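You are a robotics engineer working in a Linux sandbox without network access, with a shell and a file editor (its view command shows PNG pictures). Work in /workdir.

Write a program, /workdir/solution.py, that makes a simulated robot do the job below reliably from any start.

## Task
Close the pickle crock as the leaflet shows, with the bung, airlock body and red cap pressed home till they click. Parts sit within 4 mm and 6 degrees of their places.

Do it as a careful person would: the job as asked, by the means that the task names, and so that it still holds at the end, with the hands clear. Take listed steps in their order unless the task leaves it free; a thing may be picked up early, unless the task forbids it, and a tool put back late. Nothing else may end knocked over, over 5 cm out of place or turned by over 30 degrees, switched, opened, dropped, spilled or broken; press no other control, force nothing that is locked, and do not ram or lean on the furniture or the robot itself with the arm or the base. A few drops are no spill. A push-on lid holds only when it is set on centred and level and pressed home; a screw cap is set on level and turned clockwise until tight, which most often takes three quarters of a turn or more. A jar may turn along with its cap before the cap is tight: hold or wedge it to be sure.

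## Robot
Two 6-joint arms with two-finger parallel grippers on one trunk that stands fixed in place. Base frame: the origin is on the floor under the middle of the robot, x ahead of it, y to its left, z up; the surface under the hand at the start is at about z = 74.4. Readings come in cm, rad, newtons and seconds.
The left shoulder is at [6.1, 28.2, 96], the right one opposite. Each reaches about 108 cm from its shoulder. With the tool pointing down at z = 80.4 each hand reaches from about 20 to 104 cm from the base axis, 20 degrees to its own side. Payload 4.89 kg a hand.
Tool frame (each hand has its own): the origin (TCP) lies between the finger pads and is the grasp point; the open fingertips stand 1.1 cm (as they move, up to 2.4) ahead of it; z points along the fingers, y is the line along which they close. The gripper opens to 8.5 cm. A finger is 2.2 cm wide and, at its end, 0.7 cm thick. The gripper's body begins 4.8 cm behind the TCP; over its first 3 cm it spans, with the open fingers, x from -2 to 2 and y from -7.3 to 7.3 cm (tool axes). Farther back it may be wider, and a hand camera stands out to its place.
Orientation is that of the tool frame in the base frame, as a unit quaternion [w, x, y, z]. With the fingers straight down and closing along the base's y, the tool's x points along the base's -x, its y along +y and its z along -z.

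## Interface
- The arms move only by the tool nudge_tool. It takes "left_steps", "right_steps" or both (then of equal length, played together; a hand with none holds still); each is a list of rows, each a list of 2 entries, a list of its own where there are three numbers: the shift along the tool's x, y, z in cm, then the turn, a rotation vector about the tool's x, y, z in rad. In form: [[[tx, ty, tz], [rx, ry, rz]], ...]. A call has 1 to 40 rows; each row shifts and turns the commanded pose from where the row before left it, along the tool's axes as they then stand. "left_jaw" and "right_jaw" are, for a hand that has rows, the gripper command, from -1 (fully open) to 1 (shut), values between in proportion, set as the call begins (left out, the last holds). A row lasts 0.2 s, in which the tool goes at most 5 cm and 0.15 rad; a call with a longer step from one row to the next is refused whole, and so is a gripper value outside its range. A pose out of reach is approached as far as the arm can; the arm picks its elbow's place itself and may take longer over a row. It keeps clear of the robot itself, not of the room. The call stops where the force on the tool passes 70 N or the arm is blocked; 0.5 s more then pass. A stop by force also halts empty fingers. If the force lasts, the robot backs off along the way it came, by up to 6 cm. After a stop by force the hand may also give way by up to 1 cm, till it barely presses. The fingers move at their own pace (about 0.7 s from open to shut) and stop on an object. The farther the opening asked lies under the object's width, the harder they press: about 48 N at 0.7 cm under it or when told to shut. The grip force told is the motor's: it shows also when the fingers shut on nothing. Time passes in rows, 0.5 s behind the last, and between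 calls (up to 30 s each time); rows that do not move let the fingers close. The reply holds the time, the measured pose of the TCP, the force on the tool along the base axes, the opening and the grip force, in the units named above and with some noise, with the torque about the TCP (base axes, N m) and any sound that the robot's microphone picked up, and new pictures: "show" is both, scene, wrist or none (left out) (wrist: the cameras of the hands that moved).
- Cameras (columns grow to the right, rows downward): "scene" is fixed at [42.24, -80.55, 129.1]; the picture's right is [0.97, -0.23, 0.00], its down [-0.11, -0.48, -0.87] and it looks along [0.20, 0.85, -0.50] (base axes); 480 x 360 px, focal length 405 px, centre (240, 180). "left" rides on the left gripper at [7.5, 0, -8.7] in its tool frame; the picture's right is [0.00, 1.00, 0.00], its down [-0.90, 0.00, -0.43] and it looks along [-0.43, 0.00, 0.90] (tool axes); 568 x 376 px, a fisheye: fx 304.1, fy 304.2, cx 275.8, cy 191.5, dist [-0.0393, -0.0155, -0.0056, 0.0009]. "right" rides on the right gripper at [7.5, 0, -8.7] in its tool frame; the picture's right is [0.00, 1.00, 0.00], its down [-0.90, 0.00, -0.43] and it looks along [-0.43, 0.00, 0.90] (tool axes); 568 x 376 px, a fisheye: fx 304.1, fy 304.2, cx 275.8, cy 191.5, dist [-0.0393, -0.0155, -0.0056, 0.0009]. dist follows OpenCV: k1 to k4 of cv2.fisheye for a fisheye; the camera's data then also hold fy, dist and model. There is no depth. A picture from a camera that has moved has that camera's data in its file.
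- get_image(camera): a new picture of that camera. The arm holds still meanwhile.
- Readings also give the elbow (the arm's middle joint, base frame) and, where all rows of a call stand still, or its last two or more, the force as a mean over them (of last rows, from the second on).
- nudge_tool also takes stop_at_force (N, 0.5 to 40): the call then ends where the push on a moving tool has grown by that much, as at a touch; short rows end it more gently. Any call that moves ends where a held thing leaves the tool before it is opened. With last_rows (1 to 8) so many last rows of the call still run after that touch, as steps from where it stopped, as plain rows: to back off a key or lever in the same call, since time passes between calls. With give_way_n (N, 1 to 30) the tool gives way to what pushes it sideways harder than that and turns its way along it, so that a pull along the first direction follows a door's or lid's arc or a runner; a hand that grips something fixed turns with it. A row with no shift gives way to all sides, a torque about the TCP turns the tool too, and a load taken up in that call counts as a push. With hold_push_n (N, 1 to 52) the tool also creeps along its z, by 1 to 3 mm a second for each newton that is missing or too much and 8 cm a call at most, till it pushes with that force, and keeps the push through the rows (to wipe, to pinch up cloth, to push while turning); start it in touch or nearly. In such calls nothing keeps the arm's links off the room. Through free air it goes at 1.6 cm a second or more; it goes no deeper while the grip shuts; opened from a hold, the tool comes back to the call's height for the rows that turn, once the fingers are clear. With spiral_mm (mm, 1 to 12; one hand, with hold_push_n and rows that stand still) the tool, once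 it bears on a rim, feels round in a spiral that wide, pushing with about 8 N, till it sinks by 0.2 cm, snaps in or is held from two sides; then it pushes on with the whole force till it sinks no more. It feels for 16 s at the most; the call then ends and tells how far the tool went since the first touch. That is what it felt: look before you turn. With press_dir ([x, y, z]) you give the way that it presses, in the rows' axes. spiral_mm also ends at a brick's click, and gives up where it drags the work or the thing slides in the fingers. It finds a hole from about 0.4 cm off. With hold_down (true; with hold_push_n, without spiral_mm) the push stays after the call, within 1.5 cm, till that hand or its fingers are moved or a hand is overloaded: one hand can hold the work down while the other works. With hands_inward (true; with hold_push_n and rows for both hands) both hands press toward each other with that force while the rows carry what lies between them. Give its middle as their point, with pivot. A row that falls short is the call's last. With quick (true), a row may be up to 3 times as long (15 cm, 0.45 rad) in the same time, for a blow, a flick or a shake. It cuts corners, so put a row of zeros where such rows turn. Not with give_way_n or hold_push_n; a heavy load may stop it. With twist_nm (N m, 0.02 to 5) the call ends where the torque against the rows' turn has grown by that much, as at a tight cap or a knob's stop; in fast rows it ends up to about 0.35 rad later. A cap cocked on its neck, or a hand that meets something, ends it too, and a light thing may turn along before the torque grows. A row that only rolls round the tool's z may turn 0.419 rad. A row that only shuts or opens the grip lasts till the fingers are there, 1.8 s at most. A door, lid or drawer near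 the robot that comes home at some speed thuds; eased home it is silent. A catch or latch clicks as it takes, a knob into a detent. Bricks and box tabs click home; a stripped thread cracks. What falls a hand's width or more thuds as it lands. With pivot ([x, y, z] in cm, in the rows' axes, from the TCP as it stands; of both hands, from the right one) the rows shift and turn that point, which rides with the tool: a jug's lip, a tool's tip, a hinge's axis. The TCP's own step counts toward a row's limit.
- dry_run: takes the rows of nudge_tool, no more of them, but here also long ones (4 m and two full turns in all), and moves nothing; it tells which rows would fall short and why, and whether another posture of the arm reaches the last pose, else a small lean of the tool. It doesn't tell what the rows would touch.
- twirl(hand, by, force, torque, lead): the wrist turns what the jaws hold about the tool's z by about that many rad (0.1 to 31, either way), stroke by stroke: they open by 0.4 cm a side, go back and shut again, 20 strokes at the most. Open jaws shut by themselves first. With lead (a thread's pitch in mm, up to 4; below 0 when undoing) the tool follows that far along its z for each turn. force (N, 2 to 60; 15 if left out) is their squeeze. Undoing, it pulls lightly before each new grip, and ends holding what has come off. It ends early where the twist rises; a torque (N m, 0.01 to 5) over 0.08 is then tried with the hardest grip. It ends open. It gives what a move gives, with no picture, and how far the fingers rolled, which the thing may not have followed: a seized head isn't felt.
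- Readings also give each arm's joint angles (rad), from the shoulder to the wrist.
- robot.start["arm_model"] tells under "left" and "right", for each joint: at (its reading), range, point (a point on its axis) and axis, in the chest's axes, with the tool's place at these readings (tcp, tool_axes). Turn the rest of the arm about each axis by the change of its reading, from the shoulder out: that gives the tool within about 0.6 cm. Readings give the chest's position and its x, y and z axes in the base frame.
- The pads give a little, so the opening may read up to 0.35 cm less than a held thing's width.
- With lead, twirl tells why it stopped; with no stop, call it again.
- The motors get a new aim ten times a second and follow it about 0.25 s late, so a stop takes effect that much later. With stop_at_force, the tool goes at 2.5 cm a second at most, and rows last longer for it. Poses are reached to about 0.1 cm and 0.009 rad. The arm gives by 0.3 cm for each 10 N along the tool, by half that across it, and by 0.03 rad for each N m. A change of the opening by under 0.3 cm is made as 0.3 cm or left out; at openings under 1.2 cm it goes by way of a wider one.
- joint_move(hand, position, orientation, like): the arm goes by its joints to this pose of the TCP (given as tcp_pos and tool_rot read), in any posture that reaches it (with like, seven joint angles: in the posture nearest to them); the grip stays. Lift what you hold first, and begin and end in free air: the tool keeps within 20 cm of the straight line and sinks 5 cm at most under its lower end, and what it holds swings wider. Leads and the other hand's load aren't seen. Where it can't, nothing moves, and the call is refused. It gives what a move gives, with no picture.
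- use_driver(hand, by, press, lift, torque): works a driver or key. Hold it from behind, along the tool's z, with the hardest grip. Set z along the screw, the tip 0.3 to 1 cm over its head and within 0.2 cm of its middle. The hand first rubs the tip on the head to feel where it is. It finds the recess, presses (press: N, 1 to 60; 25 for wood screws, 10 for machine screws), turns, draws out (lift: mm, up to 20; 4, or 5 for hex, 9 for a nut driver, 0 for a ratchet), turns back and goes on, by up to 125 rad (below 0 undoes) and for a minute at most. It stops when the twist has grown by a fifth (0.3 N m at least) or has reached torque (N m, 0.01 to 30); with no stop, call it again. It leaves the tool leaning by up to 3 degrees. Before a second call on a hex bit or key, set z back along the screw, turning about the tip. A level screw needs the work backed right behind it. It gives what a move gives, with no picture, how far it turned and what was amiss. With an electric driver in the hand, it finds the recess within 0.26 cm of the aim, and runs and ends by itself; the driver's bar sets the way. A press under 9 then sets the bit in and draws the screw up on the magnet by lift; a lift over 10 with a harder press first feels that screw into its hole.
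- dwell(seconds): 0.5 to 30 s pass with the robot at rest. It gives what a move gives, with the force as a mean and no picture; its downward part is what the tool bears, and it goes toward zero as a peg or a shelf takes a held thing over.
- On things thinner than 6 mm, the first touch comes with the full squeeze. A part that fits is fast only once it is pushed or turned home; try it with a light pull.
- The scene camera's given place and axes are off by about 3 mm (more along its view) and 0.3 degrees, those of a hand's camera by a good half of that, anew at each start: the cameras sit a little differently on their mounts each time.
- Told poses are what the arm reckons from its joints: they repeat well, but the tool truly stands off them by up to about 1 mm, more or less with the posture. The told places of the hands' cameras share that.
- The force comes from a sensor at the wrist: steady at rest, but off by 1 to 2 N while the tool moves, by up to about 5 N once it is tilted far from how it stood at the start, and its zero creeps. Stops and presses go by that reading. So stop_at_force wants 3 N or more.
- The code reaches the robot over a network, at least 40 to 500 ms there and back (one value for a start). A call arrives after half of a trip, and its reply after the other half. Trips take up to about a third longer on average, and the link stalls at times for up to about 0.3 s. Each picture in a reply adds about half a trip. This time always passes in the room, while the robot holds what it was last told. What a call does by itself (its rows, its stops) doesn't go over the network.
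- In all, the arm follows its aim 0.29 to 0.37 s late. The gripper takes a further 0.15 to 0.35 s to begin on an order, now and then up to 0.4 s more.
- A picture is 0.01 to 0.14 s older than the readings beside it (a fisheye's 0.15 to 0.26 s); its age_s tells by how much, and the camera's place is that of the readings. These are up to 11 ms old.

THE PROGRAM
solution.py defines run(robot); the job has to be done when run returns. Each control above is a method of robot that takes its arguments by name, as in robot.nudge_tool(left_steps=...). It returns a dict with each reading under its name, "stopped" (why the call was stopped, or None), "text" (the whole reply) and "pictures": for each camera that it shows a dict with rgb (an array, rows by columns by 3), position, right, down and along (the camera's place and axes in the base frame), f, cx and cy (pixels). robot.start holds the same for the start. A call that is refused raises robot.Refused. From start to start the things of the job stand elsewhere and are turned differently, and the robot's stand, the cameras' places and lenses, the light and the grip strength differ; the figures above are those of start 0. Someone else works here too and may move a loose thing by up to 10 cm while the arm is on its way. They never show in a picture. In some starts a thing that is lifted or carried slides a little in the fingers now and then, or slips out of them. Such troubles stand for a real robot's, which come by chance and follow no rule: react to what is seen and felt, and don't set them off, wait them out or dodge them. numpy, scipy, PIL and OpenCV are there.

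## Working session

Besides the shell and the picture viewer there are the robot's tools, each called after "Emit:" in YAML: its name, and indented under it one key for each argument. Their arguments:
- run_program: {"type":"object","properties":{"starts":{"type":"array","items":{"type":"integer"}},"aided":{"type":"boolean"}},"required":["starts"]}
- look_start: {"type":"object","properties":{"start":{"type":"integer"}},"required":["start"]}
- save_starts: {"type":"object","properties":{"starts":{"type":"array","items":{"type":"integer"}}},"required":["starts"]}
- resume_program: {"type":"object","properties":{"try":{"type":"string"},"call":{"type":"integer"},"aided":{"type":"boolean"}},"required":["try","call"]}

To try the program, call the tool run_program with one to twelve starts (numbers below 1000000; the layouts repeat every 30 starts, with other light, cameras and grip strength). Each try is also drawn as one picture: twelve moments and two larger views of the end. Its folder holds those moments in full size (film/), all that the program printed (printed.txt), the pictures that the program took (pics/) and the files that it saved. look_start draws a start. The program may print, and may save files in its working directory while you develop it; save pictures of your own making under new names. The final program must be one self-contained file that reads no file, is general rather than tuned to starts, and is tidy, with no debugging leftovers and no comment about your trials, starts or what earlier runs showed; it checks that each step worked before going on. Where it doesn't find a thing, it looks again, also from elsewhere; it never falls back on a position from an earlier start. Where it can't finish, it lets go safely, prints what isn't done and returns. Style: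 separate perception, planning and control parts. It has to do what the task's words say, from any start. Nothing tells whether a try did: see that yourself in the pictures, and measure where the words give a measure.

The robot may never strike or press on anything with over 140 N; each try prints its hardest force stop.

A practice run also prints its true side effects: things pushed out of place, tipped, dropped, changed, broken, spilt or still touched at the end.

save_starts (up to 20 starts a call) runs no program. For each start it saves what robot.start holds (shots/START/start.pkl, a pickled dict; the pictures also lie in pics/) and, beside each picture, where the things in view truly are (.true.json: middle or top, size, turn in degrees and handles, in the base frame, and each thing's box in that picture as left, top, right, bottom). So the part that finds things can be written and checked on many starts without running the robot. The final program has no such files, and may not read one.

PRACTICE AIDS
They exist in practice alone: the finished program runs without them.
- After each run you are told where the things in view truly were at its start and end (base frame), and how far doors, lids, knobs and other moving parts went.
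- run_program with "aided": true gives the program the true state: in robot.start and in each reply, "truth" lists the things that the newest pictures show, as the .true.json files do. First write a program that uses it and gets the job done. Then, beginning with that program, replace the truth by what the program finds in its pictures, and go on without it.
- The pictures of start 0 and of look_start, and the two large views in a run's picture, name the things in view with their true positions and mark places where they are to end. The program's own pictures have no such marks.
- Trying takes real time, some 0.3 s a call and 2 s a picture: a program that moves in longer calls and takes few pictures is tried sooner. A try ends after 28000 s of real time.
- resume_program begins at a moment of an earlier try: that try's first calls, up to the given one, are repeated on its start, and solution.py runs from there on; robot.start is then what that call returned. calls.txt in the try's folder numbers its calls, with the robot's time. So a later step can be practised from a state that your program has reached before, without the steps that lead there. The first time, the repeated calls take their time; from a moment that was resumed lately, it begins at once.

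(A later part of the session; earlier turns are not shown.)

```bash
cd /workdir && cat src/a_head.py src/b_view.py
```

```text
"""Close the pickle crock: plate, two weights, gasket, lid, bung, airlock body, float, cap.

Lengths are in cm, angles in rad, forces in N, all in the robot's base frame unless noted.
The file has five parts: the model of the parts, perception, planning, control and the job.
"""
from dataclasses import dataclass, replace
from functools import cached_property
from itertools import chain, cycle, product

import cv2
import numpy as np
from scipy import ndimage
from scipy.spatial.transform import Rotation

# ======================================================================================
# Model: geometry helpers, the gripper and the parts
# ======================================================================================

X, Y, UP = np.eye(3)
SIDES = {"left": 1, "right": -1}
TOOL_DOWN = np.diag([-1.0, 1.0, -1.0])
FULL_OPENING = 8.5
PAD_HALF_WIDTH = 1.1
TABLE_GUESS = 74.4
CAMERA_MOUNT = np.array([7.5, 0.0, -8.7])
CAMERA_PITCH = 0.4447
CAMERA_AXES = np.array([[0.0, 1.0, 0.0],
                        [-np.cos(CAMERA_PITCH), 0.0, -np.sin(CAMERA_PITCH)],
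                        [-np.sin(CAMERA_PITCH), 0.0, np.cos(CAMERA_PITCH)]])


def norm(v):
    return np.linalg.norm(v, axis=-1)


def unit(v):
    return v / (norm(v)[..., None] + 1e-12)


def turn(rotvec):
    return Rotation.from_rotvec(rotvec).as_matrix()


def rotvec(matrix):
    return Rotation.from_matrix(matrix).as_rotvec()


def angle_between(a, b):
    return float(np.arctan2(norm(np.cross(a, b)), a @ b))


def heading(yaw):
    return np.array([np.cos(yaw), np.sin(yaw), 0.0])


def at_height(point, z):
    return np.array([point[0], point[1], z])


def fingertip(opening):
    """How far the fingertips stand ahead of the TCP; they swing on links 5.7 cm long."""
    return np.sqrt(5.7 ** 2 - (opening / 2 - 0.65) ** 2) - 3.3


@dataclass(frozen=True, eq=False)
class Pose:
    """A frame: origin p and axes in the columns of R."""
    p: np.ndarray
    R: np.ndarray

    def outward(self, points):
        return points @ self.R.T + self.p

    def inward(self, points):
        return (points - self.p) @ self.R

    def shifted(self, shift):
        return Pose(self.p + shift, self.R)

    def turned(self, rotation, pivot):
        return Pose(pivot + rotation @ (self.p - pivot), rotation @ self.R)

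    def times(self, other):
        return Pose(self.outward(other.p), self.R @ other.R)

    def inverse(self):
        return Pose(-self.p @ self.R, self.R.T)

    @property
    def axis(self):
        return self.R[:, 2]


@dataclass(frozen=True, eq=False)
class Shape:
    """A round part: its bulk as coaxial tubes (inner radius, outer radius, from z, to z) and the
    circles (radius, z) that show as edges. Other shapes have only straight edges."""
    name: str
    colour: str = ""
    tubes: tuple = ()
    rims: tuple = ()
    edges: tuple = ()
    rims_below: tuple = ()  # circles that show from underneath only

    @cached_property
    def radius(self):
        return max(tube[1] for tube in self.tubes)

    @cached_property
    def height(self):
        return max(tube[3] for tube in self.tubes)

    @cached_property
    def waist(self):
        """How far along the axis the middle of the widest stretch lies."""
        widest = [tube for tube in self.tubes if tube[1] == self.radius]
        return (widest[0][2] + widest[-1][3]) / 2


def mirrored(edges):
    return tuple(np.array(edge) * [1, side, 1] for edge in edges for side in (1, -1))


CROCK = Shape("crock", "brown",
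              ((0, 6.2, 0, 7.5), (5.4, 6.2, 7.5, 12.2), (5.6, 7.38, 12.2, 13.0), (6.95, 7.38, 13.0, 14.6)),
              ((6.2, 0.2), (5.38, 7.5), (5.4, 11.45), (6.95, 14.6), (7.38, 14.6)))
PLATE = Shape("brine plate", "white", ((0, 5.25, 0, 0.4), (0, 0.78, 0.4, 4.7), (0, 0.5, 4.7, 5.0)),
              ((5.25, 0.4), (0.78, 4.7), (0.5, 5.0)), rims_below=((5.22, 0),))
WEIGHT = Shape("weight", "blue", ((1.1, 2.9, 0, 0.2), (0.88, 2.9, 0.2, 1.5), (1.1, 2.9, 1.5, 1.7)),
               ((2.9, 0), (2.9, 1.7), (0.88, 1.5), (1.1, 1.7)))
GASKET = Shape("gasket", "orange", ((5.55, 6.7, 0, 0.9),), ((5.55, 0), (6.7, 0), (5.55, 0.9), (6.7, 0.9)))
LID = Shape("lid", "brown", ((1.08, 6.7, 0, 0.7), (1.08, 2.1, 0.7, 2.7), (1.25, 2.1, 2.7, 2.9)),
            ((6.7, 0.1), (6.7, 0.7), (1.08, 2.7), (1.25, 2.9), (2.1, 2.9)))
BUNG = Shape("bung", "black", ((0.52, 0.88, 0, 0.15), (0.52, 1.02, 0.15, 1.2), (0.52, 1.7, 1.2, 2.3),
                               (0.7, 1.62, 2.3, 2.5)),
             ((0.52, 0), (0.88, 0), (1.7, 1.2), (1.69, 2.42), (0.52, 2.3)))
STEM_RADIUS = 0.5
BODY = Shape("airlock body", "glass", ((0, 0.4, 0, 0.12), (0, STEM_RADIUS, 0.12, 2.0), (0, 1.75, 2.0, 2.4),
                                       (1.45, 1.75, 2.4, 7.2)),
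             ((0.4, 0), (1.76, 2.03), (1.43, 7.1), (1.75, 7.15)))
FLOAT = Shape("float", "green", ((0.8, 1.1, 0, 3.05), (0, 1.0, 3.05, 3.2)),
              ((0.8, 0), (1.09, 0), (0.99, 3.2)))
CAP = Shape("red cap", "red", ((1.8, 2.14, 0, 1.25), (0, 2.0, 1.25, 1.4)),
            ((1.8, 0), (2.14, 0), (2.14, 1.25), (2.0, 1.4)))
DISCS = (PLATE, GASKET, LID)
OVERTURNED = 2.37  # the lean of the plate when it rests on its rim and the tip of its stem
HOLDER = Shape("airlock holder", "wood", ((0, 5.0, 0, 2.4),))

LEAFLET_HALF_WIDTH, LEAFLET_RUN, LEAFLET_HEIGHT = 21.0, 13.4, 26.5
LEAFLET_FRONT = np.array([-LEAFLET_HEIGHT, 0, LEAFLET_RUN]) / np.hypot(LEAFLET_HEIGHT, LEAFLET_RUN)
LEAFLET = Shape("leaflet", "paper", edges=mirrored((
    ((0, 0, 0.2), (0, LEAFLET_HALF_WIDTH, 0.2)),
    ((0, LEAFLET_HALF_WIDTH, 0.2), (LEAFLET_RUN, LEAFLET_HALF_WIDTH, LEAFLET_HEIGHT)))))

# The worktop's origin is the middle of its front edge; walls rise just beyond its left and back edges.
WORKTOP_HALF_WIDTH, WORKTOP_DEPTH, WALL_GAP = 68.0, 80.0, 2.0
WORKTOP = Shape("worktop", "teal")

# The outline of the open fingers as the hand camera sees it, in the tool frame.
FINGERS = Shape("fingers", edges=mirrored((
    ((0.472, 4.27, 1.136), (-0.728, 4.27, 1.132)),
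    ((-1.128, 4.299, 0.329), (-1.128, 4.294, -2.171)),
    ((1.072, 4.35, 0.85), (1.072, 4.8, 0.86)),
    ((1.072, 4.955, 0.73), (1.072, 4.955, 0.179)),
    ((1.072, 5.315, -0.471), (1.072, 5.318, -2.471)),
    ((1.072, 5.854, -3.39), (1.072, 6.299, -3.554)),
    ((1.072, 7.555, -4.071), (1.072, 7.443, -4.969)),
)))


@dataclass(frozen=True, eq=False)
class Thing:
    """A shape at a pose whose origin is the middle of its foot."""
    shape: Shape
    pose: Pose

    def point(self, along):
        return self.pose.p + along * self.pose.axis

    @property
    def middle(self):
        return self.point(self.shape.height / 2) if self.shape.tubes else self.pose.p

    @property
    def lean(self):
        return angle_between(self.pose.axis, UP)

    @property
    def on_its_side(self):
        return np.sin(self.lean) > 0.3

    def shifted(self, shift):
        return Thing(self.shape, self.pose.shifted(shift))

    def turned(self, rotation, pivot=None):
        return Thing(self.shape, self.pose.turned(rotation, self.middle if pivot is None else pivot))

    def flipped(self):
        return self.turned(turn(np.pi * self.pose.R[:, 0]), self.point(self.shape.waist))

    def hull(self, count=16):
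        """Points on the outer rims of all tubes."""
        ring = np.array([heading(a) for a in np.linspace(0, 2 * np.pi, count, endpoint=False)])
        return self.pose.outward(np.concatenate(
            [ring * outer + UP * z for _, outer, low, high in self.shape.tubes for z in (low, high)]))

    @property
    def bottom(self):
        return self.hull(48)[:, 2].min()

    def resting(self, z):
        """The same thing raised or lowered so that it rests on the level z."""
        return self.shifted(UP * (z - self.bottom))


def upright(shape, point, z):
    return Thing(shape, Pose(at_height(point, z), np.eye(3)))


# ======================================================================================
# Perception: cameras, edge fitting and finding things on the table
# ======================================================================================

TABLE_RGB = np.array([135.0, 158.0, 156.0])
FISHEYE_RADIUS = 0.96
FEW_POINTS = 12
CLOSE_SCORE = 0.17
NO_SHIFT = np.zeros((1, 3))


@dataclass(frozen=True, eq=False)
class View:
    """A picture with its camera's pose (axes: right, down, along) and the hand that took it."""
    picture: dict
    camera: Pose
    tool: Pose = None
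    opening: float = FULL_OPENING

    def project(self, points):
        x, y, z = np.moveaxis(self.camera.inward(points), -1, 0)
        lens = self.picture
        off_axis = np.hypot(x, y) + 1e-9
        angle = np.minimum(np.arctan2(off_axis, z), 1.4)
        if lens.get("model") == "fisheye":
            scale = angle * np.polyval([*lens["dist"][::-1], 1.0], angle ** 2) / off_axis
        else:
            scale = np.tan(angle) / off_axis
        return np.stack([lens["cx"] - 0.5 + lens["f"] * scale * x,
                         lens["cy"] - 0.5 + lens.get("fy", lens["f"]) * scale * y], -1)

    def narrowed(self, share):
        """The view in which shapes look as they do when the fingers squash them to a share of their width."""
        return replace(self, picture={**self.picture, "f": self.picture["f"] * share})

    def in_frame(self, pixels):
        rows, columns = self.picture["rgb"].shape[:2]
        centre = [self.picture["cx"], self.picture["cy"]]
        return ((pixels > 4).all(-1) & (pixels < [columns - 5, rows - 16]).all(-1)
                & (norm(pixels - centre) < FISHEYE_RADIUS * self.picture["f"]))

    def sees(self, points, blockers=()):
        """Which points lie in the picture and are hidden neither by the fingers nor by blockers."""
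        pixels = self.project(points)
        seen = self.in_frame(pixels) & (sample(self.finger_mask, pixels) < 0.5)
        for blocker in blockers:
            seen &= ~hides(blocker, points, self.camera.p, grow=0.1)
        return seen

    @cached_property
    def finger_mask(self):
        mask = np.zeros(self.picture["rgb"].shape[:2], np.float32)
        if self.tool is None:
            return mask
        tip, inner = fingertip(self.opening), self.opening / 2
        blocks = (((1.1, inner, inner + 0.7, tip), (1.1, inner, inner + 0.7, tip - 3.8)),
                  ((1.0, inner, inner + 1.2, tip - 0.9), (1.0, inner, inner + 1.2, tip - 3.8)),
                  ((1.3, inner, inner + 1.5, tip - 3.7), (1.5, inner, inner + 3.2, tip - 4.6),
                   (1.9, 0.7, 6.5, -6.5)))
        for side in (1, -1):
            for block in blocks:
                corners = np.array([[x, side * y, z] for half, near, far, z in block
                                    for x in (half, -half) for y in (near, far)])
                pixels = self.project(self.tool.outward(corners)).round().astype(np.int32)
                cv2.fillConvexPoly(mask, cv2.convexHull(pixels), 1.0)
        return cv2.dilate(mask, np.ones((7, 7), np.uint8))

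    @cached_property
    def colours(self):
        """The picture, balanced so that the worktop has its usual colour."""
        rgb = self.picture["rgb"].astype(np.float32)
        pixels = rgb[::4, ::4].reshape(-1, 3)
        bright = pixels[:, 1] >= 0.6 * np.percentile(pixels[:, 1], 75)
        cool = pixels[:, 0] <= 1.03 * pixels[:, 1]
        chosen = bright & cool if (bright & cool).mean() > 0.05 else bright
        gains = TABLE_RGB / np.median(pixels[chosen], 0).clip(min=1)
        return cv2.GaussianBlur(rgb * gains.astype(np.float32), (0, 0), 0.7)

    @cached_property
    def tints(self):
        """The picture with its tints boosted, which brings out clear plastic."""
        r, g, b = np.moveaxis(self.colours, -1, 0)
        return cv2.GaussianBlur(np.dstack([g, 7 * (b - g), 3 * (r - 0.87 * g)]), (0, 0), 0.9)

    @cached_property
    def colour_edges(self):
        return edge_field(np.sqrt(self.colours + 12) * 24)

    @cached_property
    def tint_edges(self):
        return edge_field(self.tints)


def edge_field(image):
    """Per pixel: how clearly it lies on an edge (0 to 1) times cos and sin of twice its normal."""
    gx = cv2.Sobel(image, cv2.CV_32F, 1, 0, scale=1 / 8)
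    gy = cv2.Sobel(image, cv2.CV_32F, 0, 1, scale=1 / 8)
    tensor = np.dstack([(gx * gx - gy * gy).mean(-1), 2 * (gx * gy).mean(-1)])
    strength = np.sqrt(norm(tensor))
    clarity = (strength / (cv2.dilate(strength, np.ones((5, 5), np.uint8)) + 1e-3)) ** 2
    clarity *= strength ** 2 / (strength ** 2 + 2.5 ** 2)
    return (unit(tensor) * clarity[..., None]).astype(np.float32)


def sample(image, pixels, interpolation=cv2.INTER_LINEAR):
    """Interpolated image values at an array of pixels."""
    grid = pixels.reshape(-1, pixels.shape[-2], 2).astype(np.float32)
    if not grid.size:
        return np.zeros(pixels.shape[:-1] + image.shape[2:])
    values = cv2.remap(image, grid, None, interpolation, borderMode=cv2.BORDER_REPLICATE)
    return values.reshape(pixels.shape[:-1] + image.shape[2:])


def hides(thing, points, eye, grow=-0.03):
    """Which points the leaflet, or a round thing grown by some margin, hides from an eye."""
    start = thing.pose.inward(points)
    ray = thing.pose.inward(eye) - start
    if thing.shape is LEAFLET:
        share = -(start @ LEAFLET_FRONT) / (ray @ LEAFLET_FRONT + 1e-9)
        _, aside, up = np.moveaxis(start + share[..., None] * ray, -1, 0)
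        return (share > 0) & (share < 1) & (abs(aside) < LEAFLET_HALF_WIDTH) & (up < LEAFLET_HEIGHT)
    rise = np.where(abs(ray[..., 2]) < 1e-6, 1e-6, ray[..., 2])
    a = (ray[..., :2] ** 2).sum(-1) + 1e-12
    b = (ray[..., :2] * start[..., :2]).sum(-1)
    c = (start[..., :2] ** 2).sum(-1)
    hidden = np.zeros(points.shape[:-1], bool)
    for inner, outer, low, high in thing.shape.tubes:
        ends = (np.clip((low - grow - start[..., 2]) / rise, 0, 1),
                np.clip((high + grow - start[..., 2]) / rise, 0, 1))
        first, last = np.minimum(*ends), np.maximum(*ends)
        entry, leave, closest = ((a * t + 2 * b) * t + c for t in (first, last, np.clip(-b / a, first, last)))
        hidden |= ((last > first) & (closest < (outer + grow) ** 2)
                   & (np.maximum(entry, leave) > max(inner - grow, 0) ** 2))
    return hidden


def outline(thing, view, blockers=()):
    """Points on the visible edges of a thing and, for each, the edge's normal in the picture."""
    points, tangents = [], []
    lines = list(thing.shape.edges)
    eye = thing.pose.inward(view.camera.p)
    for _, outer, low, high in thing.shape.tubes:
        if norm(eye[:2]) > 1.2 * outer and high - low > 0.45:
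            for side in (1, -1):
                spoke = outer * heading(np.arctan2(eye[1], eye[0]) + side * np.arccos(outer / norm(eye[:2])))
                lines.append((spoke + UP * low, spoke + UP * high))
    for start, end in lines:
        seen_length = norm(np.cross(end - start, unit(eye - start)))
        count = int(np.clip(3 * seen_length, 1 if thing.shape.tubes else 8, 14))
        points.append(start + (np.arange(count)[:, None] + 0.5) / count * (end - start))
        tangents.append(np.tile(unit(end - start), (count, 1)))
    for radius, z in thing.shape.rims + (thing.shape.rims_below if eye[2] < 0 else ()):
        angles = np.linspace(0, 2 * np.pi, int(32 * np.sqrt(radius)), endpoint=False)
        spokes = np.stack([np.cos(angles), np.sin(angles), 0 * angles], -1)
        points.append(radius * spokes + UP * z)
        tangents.append(np.cross(UP, spokes))
    points = thing.pose.outward(np.concatenate(points))
    tangents = np.concatenate(tangents) @ thing.pose.R.T
    if thing.shape is not FINGERS:
        seen = view.sees(points, blockers) & ~hides(thing, points, view.camera.p)
        points, tangents = points[seen], tangents[seen]
    direction = unit(view.project(points + 0.01 * tangents) - view.project(points))
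    return points, direction[:, ::-1] * [1, -1]


def edge_support(thing, views, shifts, blockers=()):
    """For each shift of a thing, how many points of its outline lie on picture edges; and of how many."""
    total, count = np.zeros(len(shifts)), 0.0
    for view in views:
        points, normals = outline(thing, view, blockers)
        if len(points) < 6:
            continue
        edges = view.tint_edges if thing.shape.colour == "glass" else view.colour_edges
        field = sample(edges, view.project(points + shifts[:, None]))
        doubled = np.stack([normals[:, 0] ** 2 - normals[:, 1] ** 2, 2 * normals.prod(1)], -1)
        along = np.maximum((field * doubled).sum(-1), 0)
        weight = np.clip((40 / norm(view.camera.p - thing.middle)) ** 2, 0.4, 1.0)
        total += weight * (along ** 3 / ((field ** 2).sum(-1) + 1e-6)).sum(1)
        count += weight * len(points)
    return total, count


def edge_scores(thing, views, shifts, blockers=()):
    """For each shift of a thing, the share (0 to 1) of its outline that lies on picture edges."""
    total, count = edge_support(thing, views, shifts, blockers)
    return total / (count + FEW_POINTS)


def edge_score(thing, views, blockers=()):
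    return edge_scores(thing, views, NO_SHIFT, blockers)[0]


def grid(reach, step, first=X, second=Y):
    """Shifts on a square grid, within a circle, in the plane of two directions."""
    ticks = np.arange(-round(reach / step), round(reach / step) + 1) * step
    shifts = (ticks[:, None, None] * first + ticks[None, :, None] * second).reshape(-1, 3)
    return shifts[norm(shifts) < reach + step / 2]


def spread_out(points, gap, count):
    """The first points that keep a gap between each other."""
    chosen = []
    for point in points:
        if len(chosen) < count and all(norm(point - earlier) > gap for earlier in chosen):
            chosen.append(point)
    return chosen


def matches(guesses, views, shifts, blockers=(), doubt=0.0):
    """Each guess, shifted so that its outline matches the pictures, best first; doubt weighs against long shifts."""
    scores = np.array([edge_scores(guess, views, shifts, blockers) for guess in guesses]) / (1 + doubt * norm(shifts))
    return [guesses[k].shifted(shifts[scores[k].argmax()]) for k in np.argsort(-scores.max(1), kind="stable")]


def best_match(guesses, views, shifts, blockers=(), doubt=0.0):
    return matches(guesses, views, shifts, blockers, doubt)[0]


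def edge_offsets(image, pixels, normals, reach):
    """Along each normal: how far the nearest clear edge lies (px), and how much to trust it."""
    steps = np.arange(-reach - 1, reach + 1.01, 0.25)
    profile = sample(image, pixels[:, None] + steps[:, None] * normals[:, None], cv2.INTER_CUBIC)
    slope = norm(profile[:, 6:] - profile[:, :-6]) / 2.6
    steps = steps[4:-4]
    before, here, after = slope[:, :-2], slope[:, 1:-1], slope[:, 2:]
    peaks = np.where((here >= before) & (here > after), here, 0)
    pick = np.arange(len(pixels)), (np.sqrt(peaks) * np.exp(-(steps / reach) ** 2)).argmax(1)
    bend = np.minimum(before[pick] - 2 * here[pick] + after[pick], -1e-6)
    offsets = steps[pick[1]] + 0.25 * np.clip((before[pick] - after[pick]) / (2 * bend), -0.5, 0.5)
    return offsets, peaks[pick] ** 2 / (peaks[pick] ** 2 + 5.0 ** 2)


def refine(thing, views, freedom, blockers=(), frame=np.eye(3), pivot=None):
    """Fit a thing's outline to the picture edges.

    freedom holds how far it may plausibly lie from its given pose: three shifts along and three
    turns about the axes of frame; a zero locks that motion.
    """
    free = np.flatnonzero(freedom)
    stiffness = np.diag(1 / np.array(freedom, float)[free] ** 2)
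    pivot = thing.pose.inward(thing.middle if pivot is None else pivot)
    home = thing.pose
    for reach in (3.0, 2.5, 2.0, 2.0):
        centre = thing.pose.outward(pivot)
        rows, offsets, trust = [], [], []
        for view in views:
            points, normals = outline(thing, view, blockers)
            if len(points) < 6:
                continue
            pixels = view.project(points)
            motions = [frame[:, k] if k < 3 else np.cross(frame[:, k - 3], points - centre) for k in free]
            rows.append(np.stack([((view.project(points + 1e-3 * motion) - pixels) * normals).sum(1) / 1e-3
                                  for motion in motions], 1))
            found = edge_offsets(view.tints if thing.shape.colour == "glass" else view.colours, pixels, normals, reach)
            offsets.append(found[0])
            trust.append(found[1])
        if not rows:
            return thing
        rows, offsets, trust = np.concatenate(rows), np.concatenate(offsets), np.concatenate(trust)
        gone = np.concatenate([(centre - home.outward(pivot)) @ frame,
                               rotvec(thing.pose.R @ home.R.T) @ frame])[free]
        step = np.zeros(6)
        for scale in (2.0, 1.2, 0.8, 0.6, 0.5):
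            weighted = rows.T * (trust / (1 + ((offsets - rows @ step[free]) / scale) ** 2) ** 1.5)
            step[free] = np.linalg.solve(weighted @ rows + stiffness, weighted @ offsets - stiffness @ gone)
        thing = thing.turned(turn(frame @ step[3:]), centre).shifted(frame @ step[:3])
    return thing


def told_camera(picture):
    axes = np.array([picture["right"], picture["down"], picture["along"]], float).T
    return Pose(np.array(picture["position"], float), Rotation.from_matrix(axes).as_matrix())


def find_mount(pictures):
    """The true pose of a hand camera in its tool frame, from pictures of the open fingers."""
    nominal, tool = Pose(CAMERA_MOUNT, CAMERA_AXES.T), Pose(np.zeros(3), np.eye(3))
    views = [View(picture, nominal, tool, FULL_OPENING) for picture in pictures]
    sight = unit(CAMERA_MOUNT)
    guesses = [Thing(FINGERS, tool.shifted(sight * depth)) for depth in np.arange(-0.75, 0.76, 0.15)]
    fingers = best_match(guesses, views[:3], grid(0.65, 0.05, Y, np.cross(Y, sight)))
    fingers = refine(fingers, views, (1, 1, 1, 5e-4, 5e-4, 5e-4), pivot=CAMERA_MOUNT)
    return fingers.pose.inverse().times(nominal)
```

```bash
cd /workdir && sed -n 1,313p src/c_find.py; sed -n 413,508p src/c_find.py
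```

```text
def ramp(value, zero, one):
    return np.clip((value - zero) / (one - zero), 0, 1)


def likeness(colour, rgb):
    """How much (0 to 1) balanced picture values look like a named colour."""
    r, g, b = np.moveaxis(np.log((rgb + 10) / (TABLE_RGB + 10).astype(np.float32)), -1, 0)
    if colour == "blue":
        return ramp(b - g, 0.1, 0.28) * ramp(b - r, 0.05, 0.35)
    if colour == "green":
        return ramp(g - r, 0.04, 0.17) * ramp(g - b, 0.03, 0.12)
    if colour == "red":
        return ramp(r - g, 0.3, 0.6) * ramp(b - g, -0.18, -0.04)
    if colour == "orange":
        return ramp(r - g, 0.3, 0.55) * ramp(g - b, 0.03, 0.18) * ramp(r, -0.4, -0.1)
    if colour == "brown":
        return ramp(r - g, 0.2, 0.45) * ramp(g - b, -0.06, 0.08)
    if colour == "wood":
        return ramp(g - b, 0.07, 0.18) * ramp(r - g, 0.55, 0.4) * ramp(r - g, 0.05, 0.12) * ramp(g, -0.35, -0.1)
    if colour == "black":
        return ramp(np.maximum(np.maximum(r, g), b), -0.45, -0.8)
    if colour == "white":
        return ramp(np.minimum(r - 0.12, b), -0.02, 0.2) * ramp(r - g, 0.04, 0.11)
    if colour == "teal":
        return ramp(r - g, 0.16, 0.03) * ramp(g, -0.7, -0.25)
    if colour == "paper":
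        return ramp(r - g, 0.04, 0.12)
    return ramp(abs(r - g), 0.26, 0.16) * ramp(abs(b - g), 0.2, 0.12) * ramp(g, -0.9, -0.6)


def resting_ways(shape, point, table):
    """The ways a part can rest at a place on the table: the usual ones and those after a fall."""
    standing = upright(shape, point, table)

    def leaning(lean, yaws):
        return [standing.turned(turn(UP * yaw) @ turn(Y * lean)).resting(table) for yaw in yaws]

    around = np.radians(np.arange(0, 360, 10))
    if shape is BODY:
        return leaning(np.pi / 2, around), leaning(np.pi, [0])
    if shape is FLOAT:
        return [standing], leaning(np.pi, [0]) + leaning(np.pi / 2, around)
    if shape is BUNG:
        return [standing], leaning(np.pi, [0]) + leaning(np.pi / 2, around) + leaning(1.0, around)
    if shape is CAP:
        return [standing], leaning(np.pi, [0]) + leaning(np.pi / 2, around)
    if shape is WEIGHT:
        return [standing], leaning(np.pi / 2, around[:18])
    if shape is PLATE:
        return [standing], [way.shifted(at_height(point - way.pose.p, 0)) for way in leaning(OVERTURNED, around)]
    return [standing], []


def stem_score(body, view, blockers):
    """How clearly the two sides of the airlock body's stem show."""
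    spoke = STEM_RADIUS * unit(np.cross(UP, body.pose.inward(view.camera.p)))
    sides = Shape("stem", BODY.colour, edges=tuple((side + UP * 0.1, side + UP * 1.9) for side in (spoke, -spoke)))
    barrel = Thing(Shape("barrel", tubes=BODY.tubes[2:]), body.pose)
    shifts = grid(0.2, 0.04, view.camera.R[:, 0], view.camera.R[:, 1])
    return edge_scores(Thing(sides, body.pose), [view], shifts, [barrel, *blockers]).max()


def right_way_round(part, views, blockers=(), margin=0.0):
    """A part as it was fitted, or flipped if it is the airlock body and its stem shows better at the other end."""
    if part.shape is not BODY:
        return part
    gain = sum(stem_score(part.flipped(), view, blockers) - stem_score(part, view, blockers) for view in views)
    return part.flipped() if gain > margin else part


def right_way_up(part, views):
    """A part as it was fitted in close views; a cap or float is upside down just if the rim of its mouth shows."""
    if part.shape not in (CAP, FLOAT) or np.sin(part.lean) > 0.6:
        return part
    standing, upside_down = sorted((part, part.flipped().resting(part.bottom)), key=lambda way: way.lean)
    mouth = Thing(Shape("mouth", rims=part.shape.rims[:1]), upside_down.pose)
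    shows = np.mean([edge_scores(mouth, [view], grid(0.1, 0.025)).max() for view in views]) > 0.21
    return upside_down if shows else standing


class TableMap:
    """Several views laid over each other on a level grid, to search the worktop for things."""

    CELL = 0.4
    XS, YS = np.arange(22, 122, CELL), np.arange(-86, 86, CELL)

    def __init__(self, views, table, blockers=()):
        self.views, self.table, self.blockers = views, table, blockers
        self.cells = np.stack([*np.meshgrid(self.XS, self.YS, indexing="ij"),
                               np.full((len(self.XS), len(self.YS)), table)], -1)
        self.levels = {}

    def layers(self, height):
        """Each view's colours and weights on the grid, at a height over the table."""
        if height not in self.levels:
            points = self.cells + UP * height
            self.levels[height] = []
            for view in self.views:
                ray = view.camera.p - points
                weight = view.sees(points, self.blockers) * unit(ray)[..., 2] * 40 / np.maximum(norm(ray), 30)
                self.levels[height].append((sample(view.colours, view.project(points)), weight))
        return self.levels[height]

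    def evidence(self, colour, height):
        total, weights = 0, 0.05
        for rgb, weight in self.layers(height):
            total = total + weight * (self.sheen(rgb) if colour == "glass" else likeness(colour, rgb))
            weights = weights + weight
        return (total / weights).astype(np.float32)

    @staticmethod
    def sheen(rgb):
        """Clear plastic shows as a patch a little bluer, and in streaks lighter, than the worktop round it."""
        def over_ground(values, scale):
            coded = np.clip(values * scale + 128, 0, 255).astype(np.uint8)
            return (coded.astype(np.float32) - cv2.medianBlur(coded, 27)) / scale

        _, g, b = np.moveaxis(np.log((rgb + 10) / 166), -1, 0)
        bluer, lighter = over_ground(b - g, 600), over_ground(g, 200)
        return (ramp(bluer + 0.1 * np.clip(lighter, -0.1, 0.15), 0.005, 0.035) * ramp(bluer, 0.2, 0.12)
                * likeness("dull", rgb))

    def disc_mean(self, values, inner, outer):
        ticks = np.arange(-int(outer / self.CELL), int(outer / self.CELL) + 1) * self.CELL
        radius = np.hypot(*np.meshgrid(ticks, ticks))
        kernel = ((radius >= inner) & (radius <= outer)).astype(np.float32)
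        return cv2.filter2D(values, -1, kernel / kernel.sum(), borderType=cv2.BORDER_CONSTANT)

    def candidates(self, shape, others, count=4):
        """Places where the shape's colour stands out from the worktop, best first, with a rating."""
        height = 14.0 if shape is CROCK else 1.3
        radius = {BODY: 2.2, HOLDER: 3.8, FLOAT: 1.3}.get(shape, shape.radius)
        colour = self.evidence(shape.colour, height)
        rating = self.disc_mean(colour, 5.5 if shape in (CROCK, GASKET) else 0, radius)
        rating -= self.disc_mean(colour, radius + 1.2, radius + 2.6)
        if shape is GASKET:
            rating -= self.disc_mean(colour, 0, 4.5)
        rating *= self.disc_mean(self.evidence("dull", height), radius + 1.2, radius + 3.5)
        for other in others:
            gap = footprint_gap(other, self.cells)
            in_ring = (other.shape is GASKET) & (gap < -2 - radius)
            rating *= ramp(gap, 1.5, 6) if other.shape is WORKTOP else (gap > 0.6 * radius) | in_ring
        peaks = np.argwhere((rating == ndimage.maximum_filter(rating, 11)) & (rating > 0.04))
        peaks = sorted(map(tuple, peaks), key=lambda cell: -rating[cell])[:count]
        return [(self.cells[cell], rating[cell]) for cell in peaks if rating[cell] > 0.3 * rating[peaks[0]]]

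    def find(self, shape, others=()):
        """The best match of a round part that is none of the others, or None."""
        best, best_rating = None, 0
        for point, rating in self.candidates(shape, others):
            thing, score = self.fit_at(shape, point, fallen=0.75)
            if score > least_score(shape) and score * np.sqrt(rating) > best_rating:
                best, best_rating = thing, score * np.sqrt(rating)
        return best

    def fit_at(self, shape, point, fallen=0.95):
        """The best fit of a part near a point, with its score; a fallen part's score counts less."""
        views = [view for view in self.views if view.sees(point + UP * [[1], [shape.height]], self.blockers).any()]
        views = sorted(views, key=lambda view: norm(view.camera.p - point))[:5]
        shifts = grid(2.4 if shape is BODY else max(1.5, 0.35 * shape.radius), 0.2)
        fits = []
        for guesses, favour in zip(resting_ways(shape, point, self.table), (1.0, fallen)):
            if guesses:
                thing = best_match(guesses, views, shifts, self.blockers)
                thing = refine(thing, views, (1, 1, 0, 0, 0, 0.2), self.blockers)
                if thing.on_its_side:
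                    thing = right_way_round(thing, views, self.blockers)
                    thing = refine(thing, views, (1, 1, 0, 0, 0, 0.2), self.blockers)
                fits.append((thing, favour * edge_score(thing, views, self.blockers)))
        return max(fits, key=lambda fit: fit[1])

    def blind_spot(self, things, near, tried):
        """A free place on the worktop that the views show badly: near a point and away from those tried."""
        blind = np.exp(-sum(weight for _, weight in self.layers(1.3)))
        for thing in things:
            blind *= footprint_gap(thing, self.cells) > 1
        for place in tried:
            blind *= norm(self.cells - place) > 12
        rating = self.disc_mean(blind, 0, 2.5) / (1 + (norm(self.cells - near) / 20) ** 2)
        return self.cells[np.unravel_index(rating.argmax(), rating.shape)]

    def find_crock(self):
        """The crock with its height left free, which also tells the level of the table."""
        fits = []
        for point, _ in self.candidates(CROCK, (), 3):
            guesses = [upright(CROCK, point, self.table + rise) for rise in np.arange(-2.0, 1.7, 0.4)]
            views = sorted(self.views, key=lambda view: norm(view.camera.p + 15 * X - point))[:5]
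            crock = refine(best_match(guesses, views, grid(2.0, 0.25)), self.views, (1, 1, 1, 0, 0, 0))
            fits.append((crock, edge_score(crock, self.views)))
        crock, score = max(fits, key=lambda fit: fit[1], default=(None, 0))
        return crock if score > least_score(CROCK) else None

    def find_holder(self, others):
        places = [point for point, rating in self.candidates(HOLDER, others, 1) if rating > 0.15]
        return upright(HOLDER, places[0], self.table) if places else None

    def find_worktop(self):
        """The worktop in front of the robot, found by its front and side edges, where its colour ends."""
        seen = sum(weight for _, weight in self.layers(0.0)) > 0.2
        cells, colour = self.cells[seen], self.evidence(WORKTOP.colour, 0.0)[seen]

        def rises(direction, places):
            """How clearly the colour sets in at lines across a direction."""
            along = cells @ direction
            order = along.argsort()
            marks = np.searchsorted(along[order], places + np.array([[-2.0], [0.0], [2.0]]))
            sums, counts = np.diff(np.r_[0, colour[order].cumsum()][marks], axis=0), np.diff(marks, axis=0)
            return np.diff(sums / (counts + 1), axis=0)[0] * counts.min(0)

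        fronts, middles = np.arange(22, 56, self.CELL), np.arange(-30, 30, self.CELL)
        guesses = []
        for R in turn(UP * np.radians(np.arange(-25, 25.1, 0.5))[:, None]):
            front = rises(R[:, 0], fronts)
            sides = rises(R[:, 1], middles - WORKTOP_HALF_WIDTH) - rises(R[:, 1], middles + WORKTOP_HALF_WIDTH)
            origin = R @ [fronts[front.argmax()], middles[sides.argmax()], self.table]
            guesses.append((front.max() + sides.max(), Pose(origin, R)))
        return Thing(WORKTOP, max(guesses, key=lambda guess: guess[0])[1])

    def find_leaflet(self, worktop):
        """The leaflet, found by its lower edge: a wide strip of paper with worktop before and beside it."""
        paper = self.evidence("paper", 1.3)
        ahead, aside, _ = np.moveaxis(worktop.pose.inward(self.cells), -1, 0)
        rear = (ahead > WORKTOP_DEPTH / 2) & (ahead < WORKTOP_DEPTH) & (abs(aside) < WORKTOP_HALF_WIDTH / 2)
        ticks = np.arange(-70, 71) * self.CELL
        offsets = np.stack([*np.meshgrid(ticks, ticks, indexing="ij"), np.zeros((141, 141))], -1)
        guesses = []
        for yaw in np.radians(np.arange(-36, 37, 2)):
            ahead, aside, _ = np.moveaxis(offsets @ turn(UP * yaw), -1, 0)
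            within, strip = abs(aside) < LEAFLET_HALF_WIDTH, (ahead > 0) & (ahead < 6)
            zones = (strip & within, (ahead < 0) & (ahead > -4) & within, strip & ~within & (abs(aside) < 26))
            kernel = sum(share * zone / zone.sum() for share, zone in zip((1, -0.6, -0.4), zones))
            rating = cv2.filter2D(paper, -1, kernel.astype(np.float32), borderType=cv2.BORDER_REPLICATE)
            cell = np.unravel_index((rating * rear).argmax(), rating.shape)
            guesses.append((rating[cell], Thing(LEAFLET, Pose(self.cells[cell], turn(UP * yaw)))))
        rating, leaflet = max(guesses, key=lambda guess: guess[0])
        if rating < 0.2:
            return None
        turned = [leaflet.turned(turn(UP * yaw)) for yaw in np.radians(np.arange(-3, 3.1, 1))]
        return refine(best_match(turned, self.views, grid(2.4, 0.3), self.blockers), self.views,
                      (1, 1, 0, 0, 0, 0.1), self.blockers)


def least_score(shape):
    """The least share of a shape's outline that has to show for it to count as seen."""
    return 0.09 if shape is BODY else 0.2


def footprint_gap(thing, points):
    """How far points lie, seen from above, outside the ground that a thing covers, or inside the worktop."""
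    ahead, aside, _ = np.moveaxis(thing.pose.inward(points), -1, 0)
    if thing.shape is WORKTOP:
        return np.min([ahead, WORKTOP_DEPTH - ahead, WORKTOP_HALF_WIDTH - abs(aside)], 0)
    if thing.shape is LEAFLET:
        return np.maximum(-ahead, abs(aside) - LEAFLET_HALF_WIDTH)
    reach = max(thing.shape.radius, np.sin(thing.lean) * thing.shape.height / 2)
    return norm((points - thing.middle)[..., :2]) - reach


def find_near(thing, views, reach, blockers=(), rise=0.0):
    """A resting thing within reach of where it is expected, or None; rise frees its height."""
    guesses = [thing.shifted(UP * rise * way) for way in ((0, 1, -1) if rise else (0,))]
    if thing.on_its_side:
        guesses = [thing.turned(turn(UP * yaw)) for yaw in np.radians(np.arange(-9, 10, 3))]
    found = best_match(guesses, views, grid(reach, max(0.08, reach / 16)), blockers)
    found = refine(found, views, (1, 1, rise, 0, 0, 0.2 * thing.on_its_side), blockers)
    return found if edge_score(found, views, blockers) > least_score(thing.shape) else None


def solid_score(part, views, stack):
    """A part's edge score, lessened by the share of the stack's edges that still show where it would hide them."""
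    sums = np.zeros(2)
    for thing in stack:
        others = [other for other in stack if other is not thing]
        for blockers, sign in ((others, 1), (others + [part], -1)):
            sums += sign * np.hstack(edge_support(thing, views, NO_SHIFT, blockers))
    return edge_score(part, views, stack) - 0.55 * sums[0] / (sums[1] + FEW_POINTS)


def leaning_ways(shape, middle):
    """A part at a point, in all the ways that it may lean after a fall."""
    standing = upright(shape, middle, middle[2] - shape.height / 2)
    if shape in DISCS:
        leans = np.arange(0, OVERTURNED + 0.4 if shape is PLATE else 0.8, 0.148)
    else:
        leans = np.pi / 10 * np.arange(6 if shape is WEIGHT else 11)
    return [standing.turned(turn(heading(yaw) * lean)) for lean in leans
            for yaw in np.linspace(0, 2 * np.pi, int(max(20, 8 * shape.radius) * np.sin(lean)) + 1, endpoint=False)]


def best_free_fit(guesses, shifts, floor, views, blockers):
    """The best fit above a floor that starts from some guesses and is free in every way, with its score."""
    parts = matches(guesses, views, shifts, blockers)[:12]
    for _ in range(2):
        parts = [refine(part, views, (1, 1, 1, 0.3, 0.3, 0.3), blockers) for part in parts]
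    scores = [solid_score(part, views, blockers) * (part.bottom > floor - 0.4) for part in parts]
    return right_way_up(right_way_round(parts[np.argmax(scores)], views, blockers, 0.1), views), max(scores)


def fit_freely(shape, middle, floor, views, blockers):
    """The best fit of a part near a point and above a floor, however it leans, with its score."""
    shifts = np.concatenate([grid(1.25, 0.25) + UP * rise for rise in np.arange(-1.2, 1.3, 0.4)])
    return best_free_fit(leaning_ways(shape, middle), shifts, floor, views, blockers)


def across_sight(thing, found, views):
    """A picture tells little along its line of sight, so a small shift counts only across that line."""
    shift = found.middle - thing.middle
    sight = unit(thing.point(thing.shape.height) - views[0].camera.p)
    return found if norm(shift) > 0.8 else thing.shifted(at_height(shift - (shift @ sight) * sight, 0))


    def follow_crock(self, views, held):
        """Take over the crock's new place if the views show it clearly elsewhere."""
        staying = 0
        for view in views:
            doubt = 0.02 * norm(view.camera.p - self.crock.middle)
            shifts = grid(doubt, doubt / 10, view.camera.R[:, 0], view.camera.R[:, 1])
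            staying = max(staying, edge_scores(self.crock, [view], shifts, self.fitted + held).max())
        if staying < 1.5 * least_score(CROCK):
            crock, score = max((self.crock_elsewhere(view, held) for view in views), key=lambda fit: fit[1])
            if score > 1.4 * max(staying, least_score(CROCK)):
                self.move_crock(crock)

    def refit(self, views, blockers, guide=CROCK):
        """Measure the crock, and the guiding part in it, from close by; tells whether either was seen.

        While the crock is bare, enough of it shows to tell its distance too.
        """
        bare = self.fitted_part(GASKET) is None
        crock = find_near(self.crock, views, 1.2, self.fitted + blockers, rise=0.2 * bare)
        if crock:
            self.move_crock(crock if bare else across_sight(self.crock, crock, views))
        part = self.fitted_part(guide)
        found = part and self.measured(part, views, blockers)
        if found:
            self.fitted[self.fitted.index(part)] = found
        return bool(crock or found)

    def measured(self, part, views, blockers=()):
        """A part in the crock, with its place corrected as far as the views tell; None if they don't show it."""
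        found = find_near(part, views, 0.3, [thing for thing in self.stack if thing is not part] + list(blockers))
        return found and across_sight(part, found, views)


def find_astray(shape, views, scene):
    """A part that has fallen in or on the crock somewhere beside its seat, or None."""
    crock = scene.crock
    bed = scene.fitted_part(LID) or scene.fitted_part(PLATE) or crock
    floor = bed.pose.p[2] + bed.shape.tubes[0][3]
    if shape in DISCS:
        on_rim = upright(shape, crock.middle, scene.table + CROCK.height)
        places = [best_match([on_rim], views, grid(9, 0.25), scene.stack).middle]
    else:
        places = at_height(crock.middle, floor + shape.radius) + grid(5.5, 0.5)
        places = places[footprint_gap(scene.fitted_part(shape) or upright(FLOAT, crock.middle, floor), places) > 0]
        colour = np.min([sample(cv2.GaussianBlur(likeness(shape.colour, view.colours), (0, 0), 6 * shape.radius),
                                view.project(places)) for view in views], 0)
        top = max(part.point(part.shape.height)[2] for part in scene.fitted)
        places = [at_height(crock.middle, top + 0.8), *spread_out(places[np.argsort(-colour)], 1.8, 4)]
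    places += [part.middle for part in scene.loose_parts(shape) if scene.on_crock(part)]
    fits = [fit_freely(shape, place, floor, views, scene.stack) for place in places]
    if shape is PLATE:
        ways = [way.shifted(crock.middle - way.pose.p).resting(floor) for way in leaning_ways(shape, crock.middle)]
        for least in np.arange(0.2, OVERTURNED, 0.5):
            alike = [way for way in ways if least < way.lean < least + 0.5]
            fits.append(best_free_fit(alike, grid(2.6, 0.2), floor, views, scene.stack))
    scores = [score * (shape is PLATE or colour_share(part, views, scene.stack) > 0.2) for part, score in fits]
    return fits[np.argmax(scores)][0] if max(scores) > 0.21 else None


def find_closely(expected, views, scene):
    """How a loose part lies: on the table, on the holder or propped up on something. None if it doesn't show."""
    shape, charts = expected.shape, [scene.chart(views)]
    charts += [scene.chart(views, HOLDER.height) for holder in scene.fixed(HOLDER)
               if footprint_gap(holder, expected.middle) < 1]
    places = [place for place, _ in charts[0].candidates(shape, scene.things([expected]), 2)
              if norm(place - expected.middle) < 12] + [expected.middle]
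    part, score = max((chart.fit_at(shape, at_height(place, chart.table)) for chart in charts for place in places),
                      key=lambda fit: fit[1])
    if score < 0.3:
        middles = (part.middle, upright(shape, places[0], scene.table).middle)
        propped, propped_score = max((fit_freely(shape, middle + 0.5 * UP, scene.table, views, scene.stack)
                                      for middle in middles), key=lambda fit: fit[1])
        if propped_score > max(1.6 * score, 0.3):
            return propped
    return right_way_up(part, views) if score > CLOSE_SCORE else None


def read_scene(views, wanted, earlier=None):
    """Find the crock, the wanted shapes and what else stands on the table; None without a crock."""
    crock = TableMap(views, earlier.table if earlier else TABLE_GUESS).find_crock()
    if crock is None:
        return None
    scene = Scene(crock, [], [], [])
    if earlier:
        scene = replace(earlier, loose=[], fixtures=[])
        scene.move_crock(refine(crock.resting(earlier.table), views, (1, 1, 0, 0, 0, 0)))
    chart = scene.chart(views)
    worktop = earlier.fixed(WORKTOP)[0] if earlier else chart.find_worktop()
    scene.fixtures += filter(None, [worktop, chart.find_leaflet(worktop)])
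    chart = scene.chart(views)
    for shape in (GASKET, LID, PLATE, WEIGHT, HOLDER, CAP, FLOAT, BUNG, BODY):
        for _ in range(wanted.count(shape)):
            scene.loose += filter(None, [chart.find(shape, scene.things())])
        if shape is HOLDER:
            scene.fixtures += filter(None, [chart.find_holder(scene.things())])
    return scene
```

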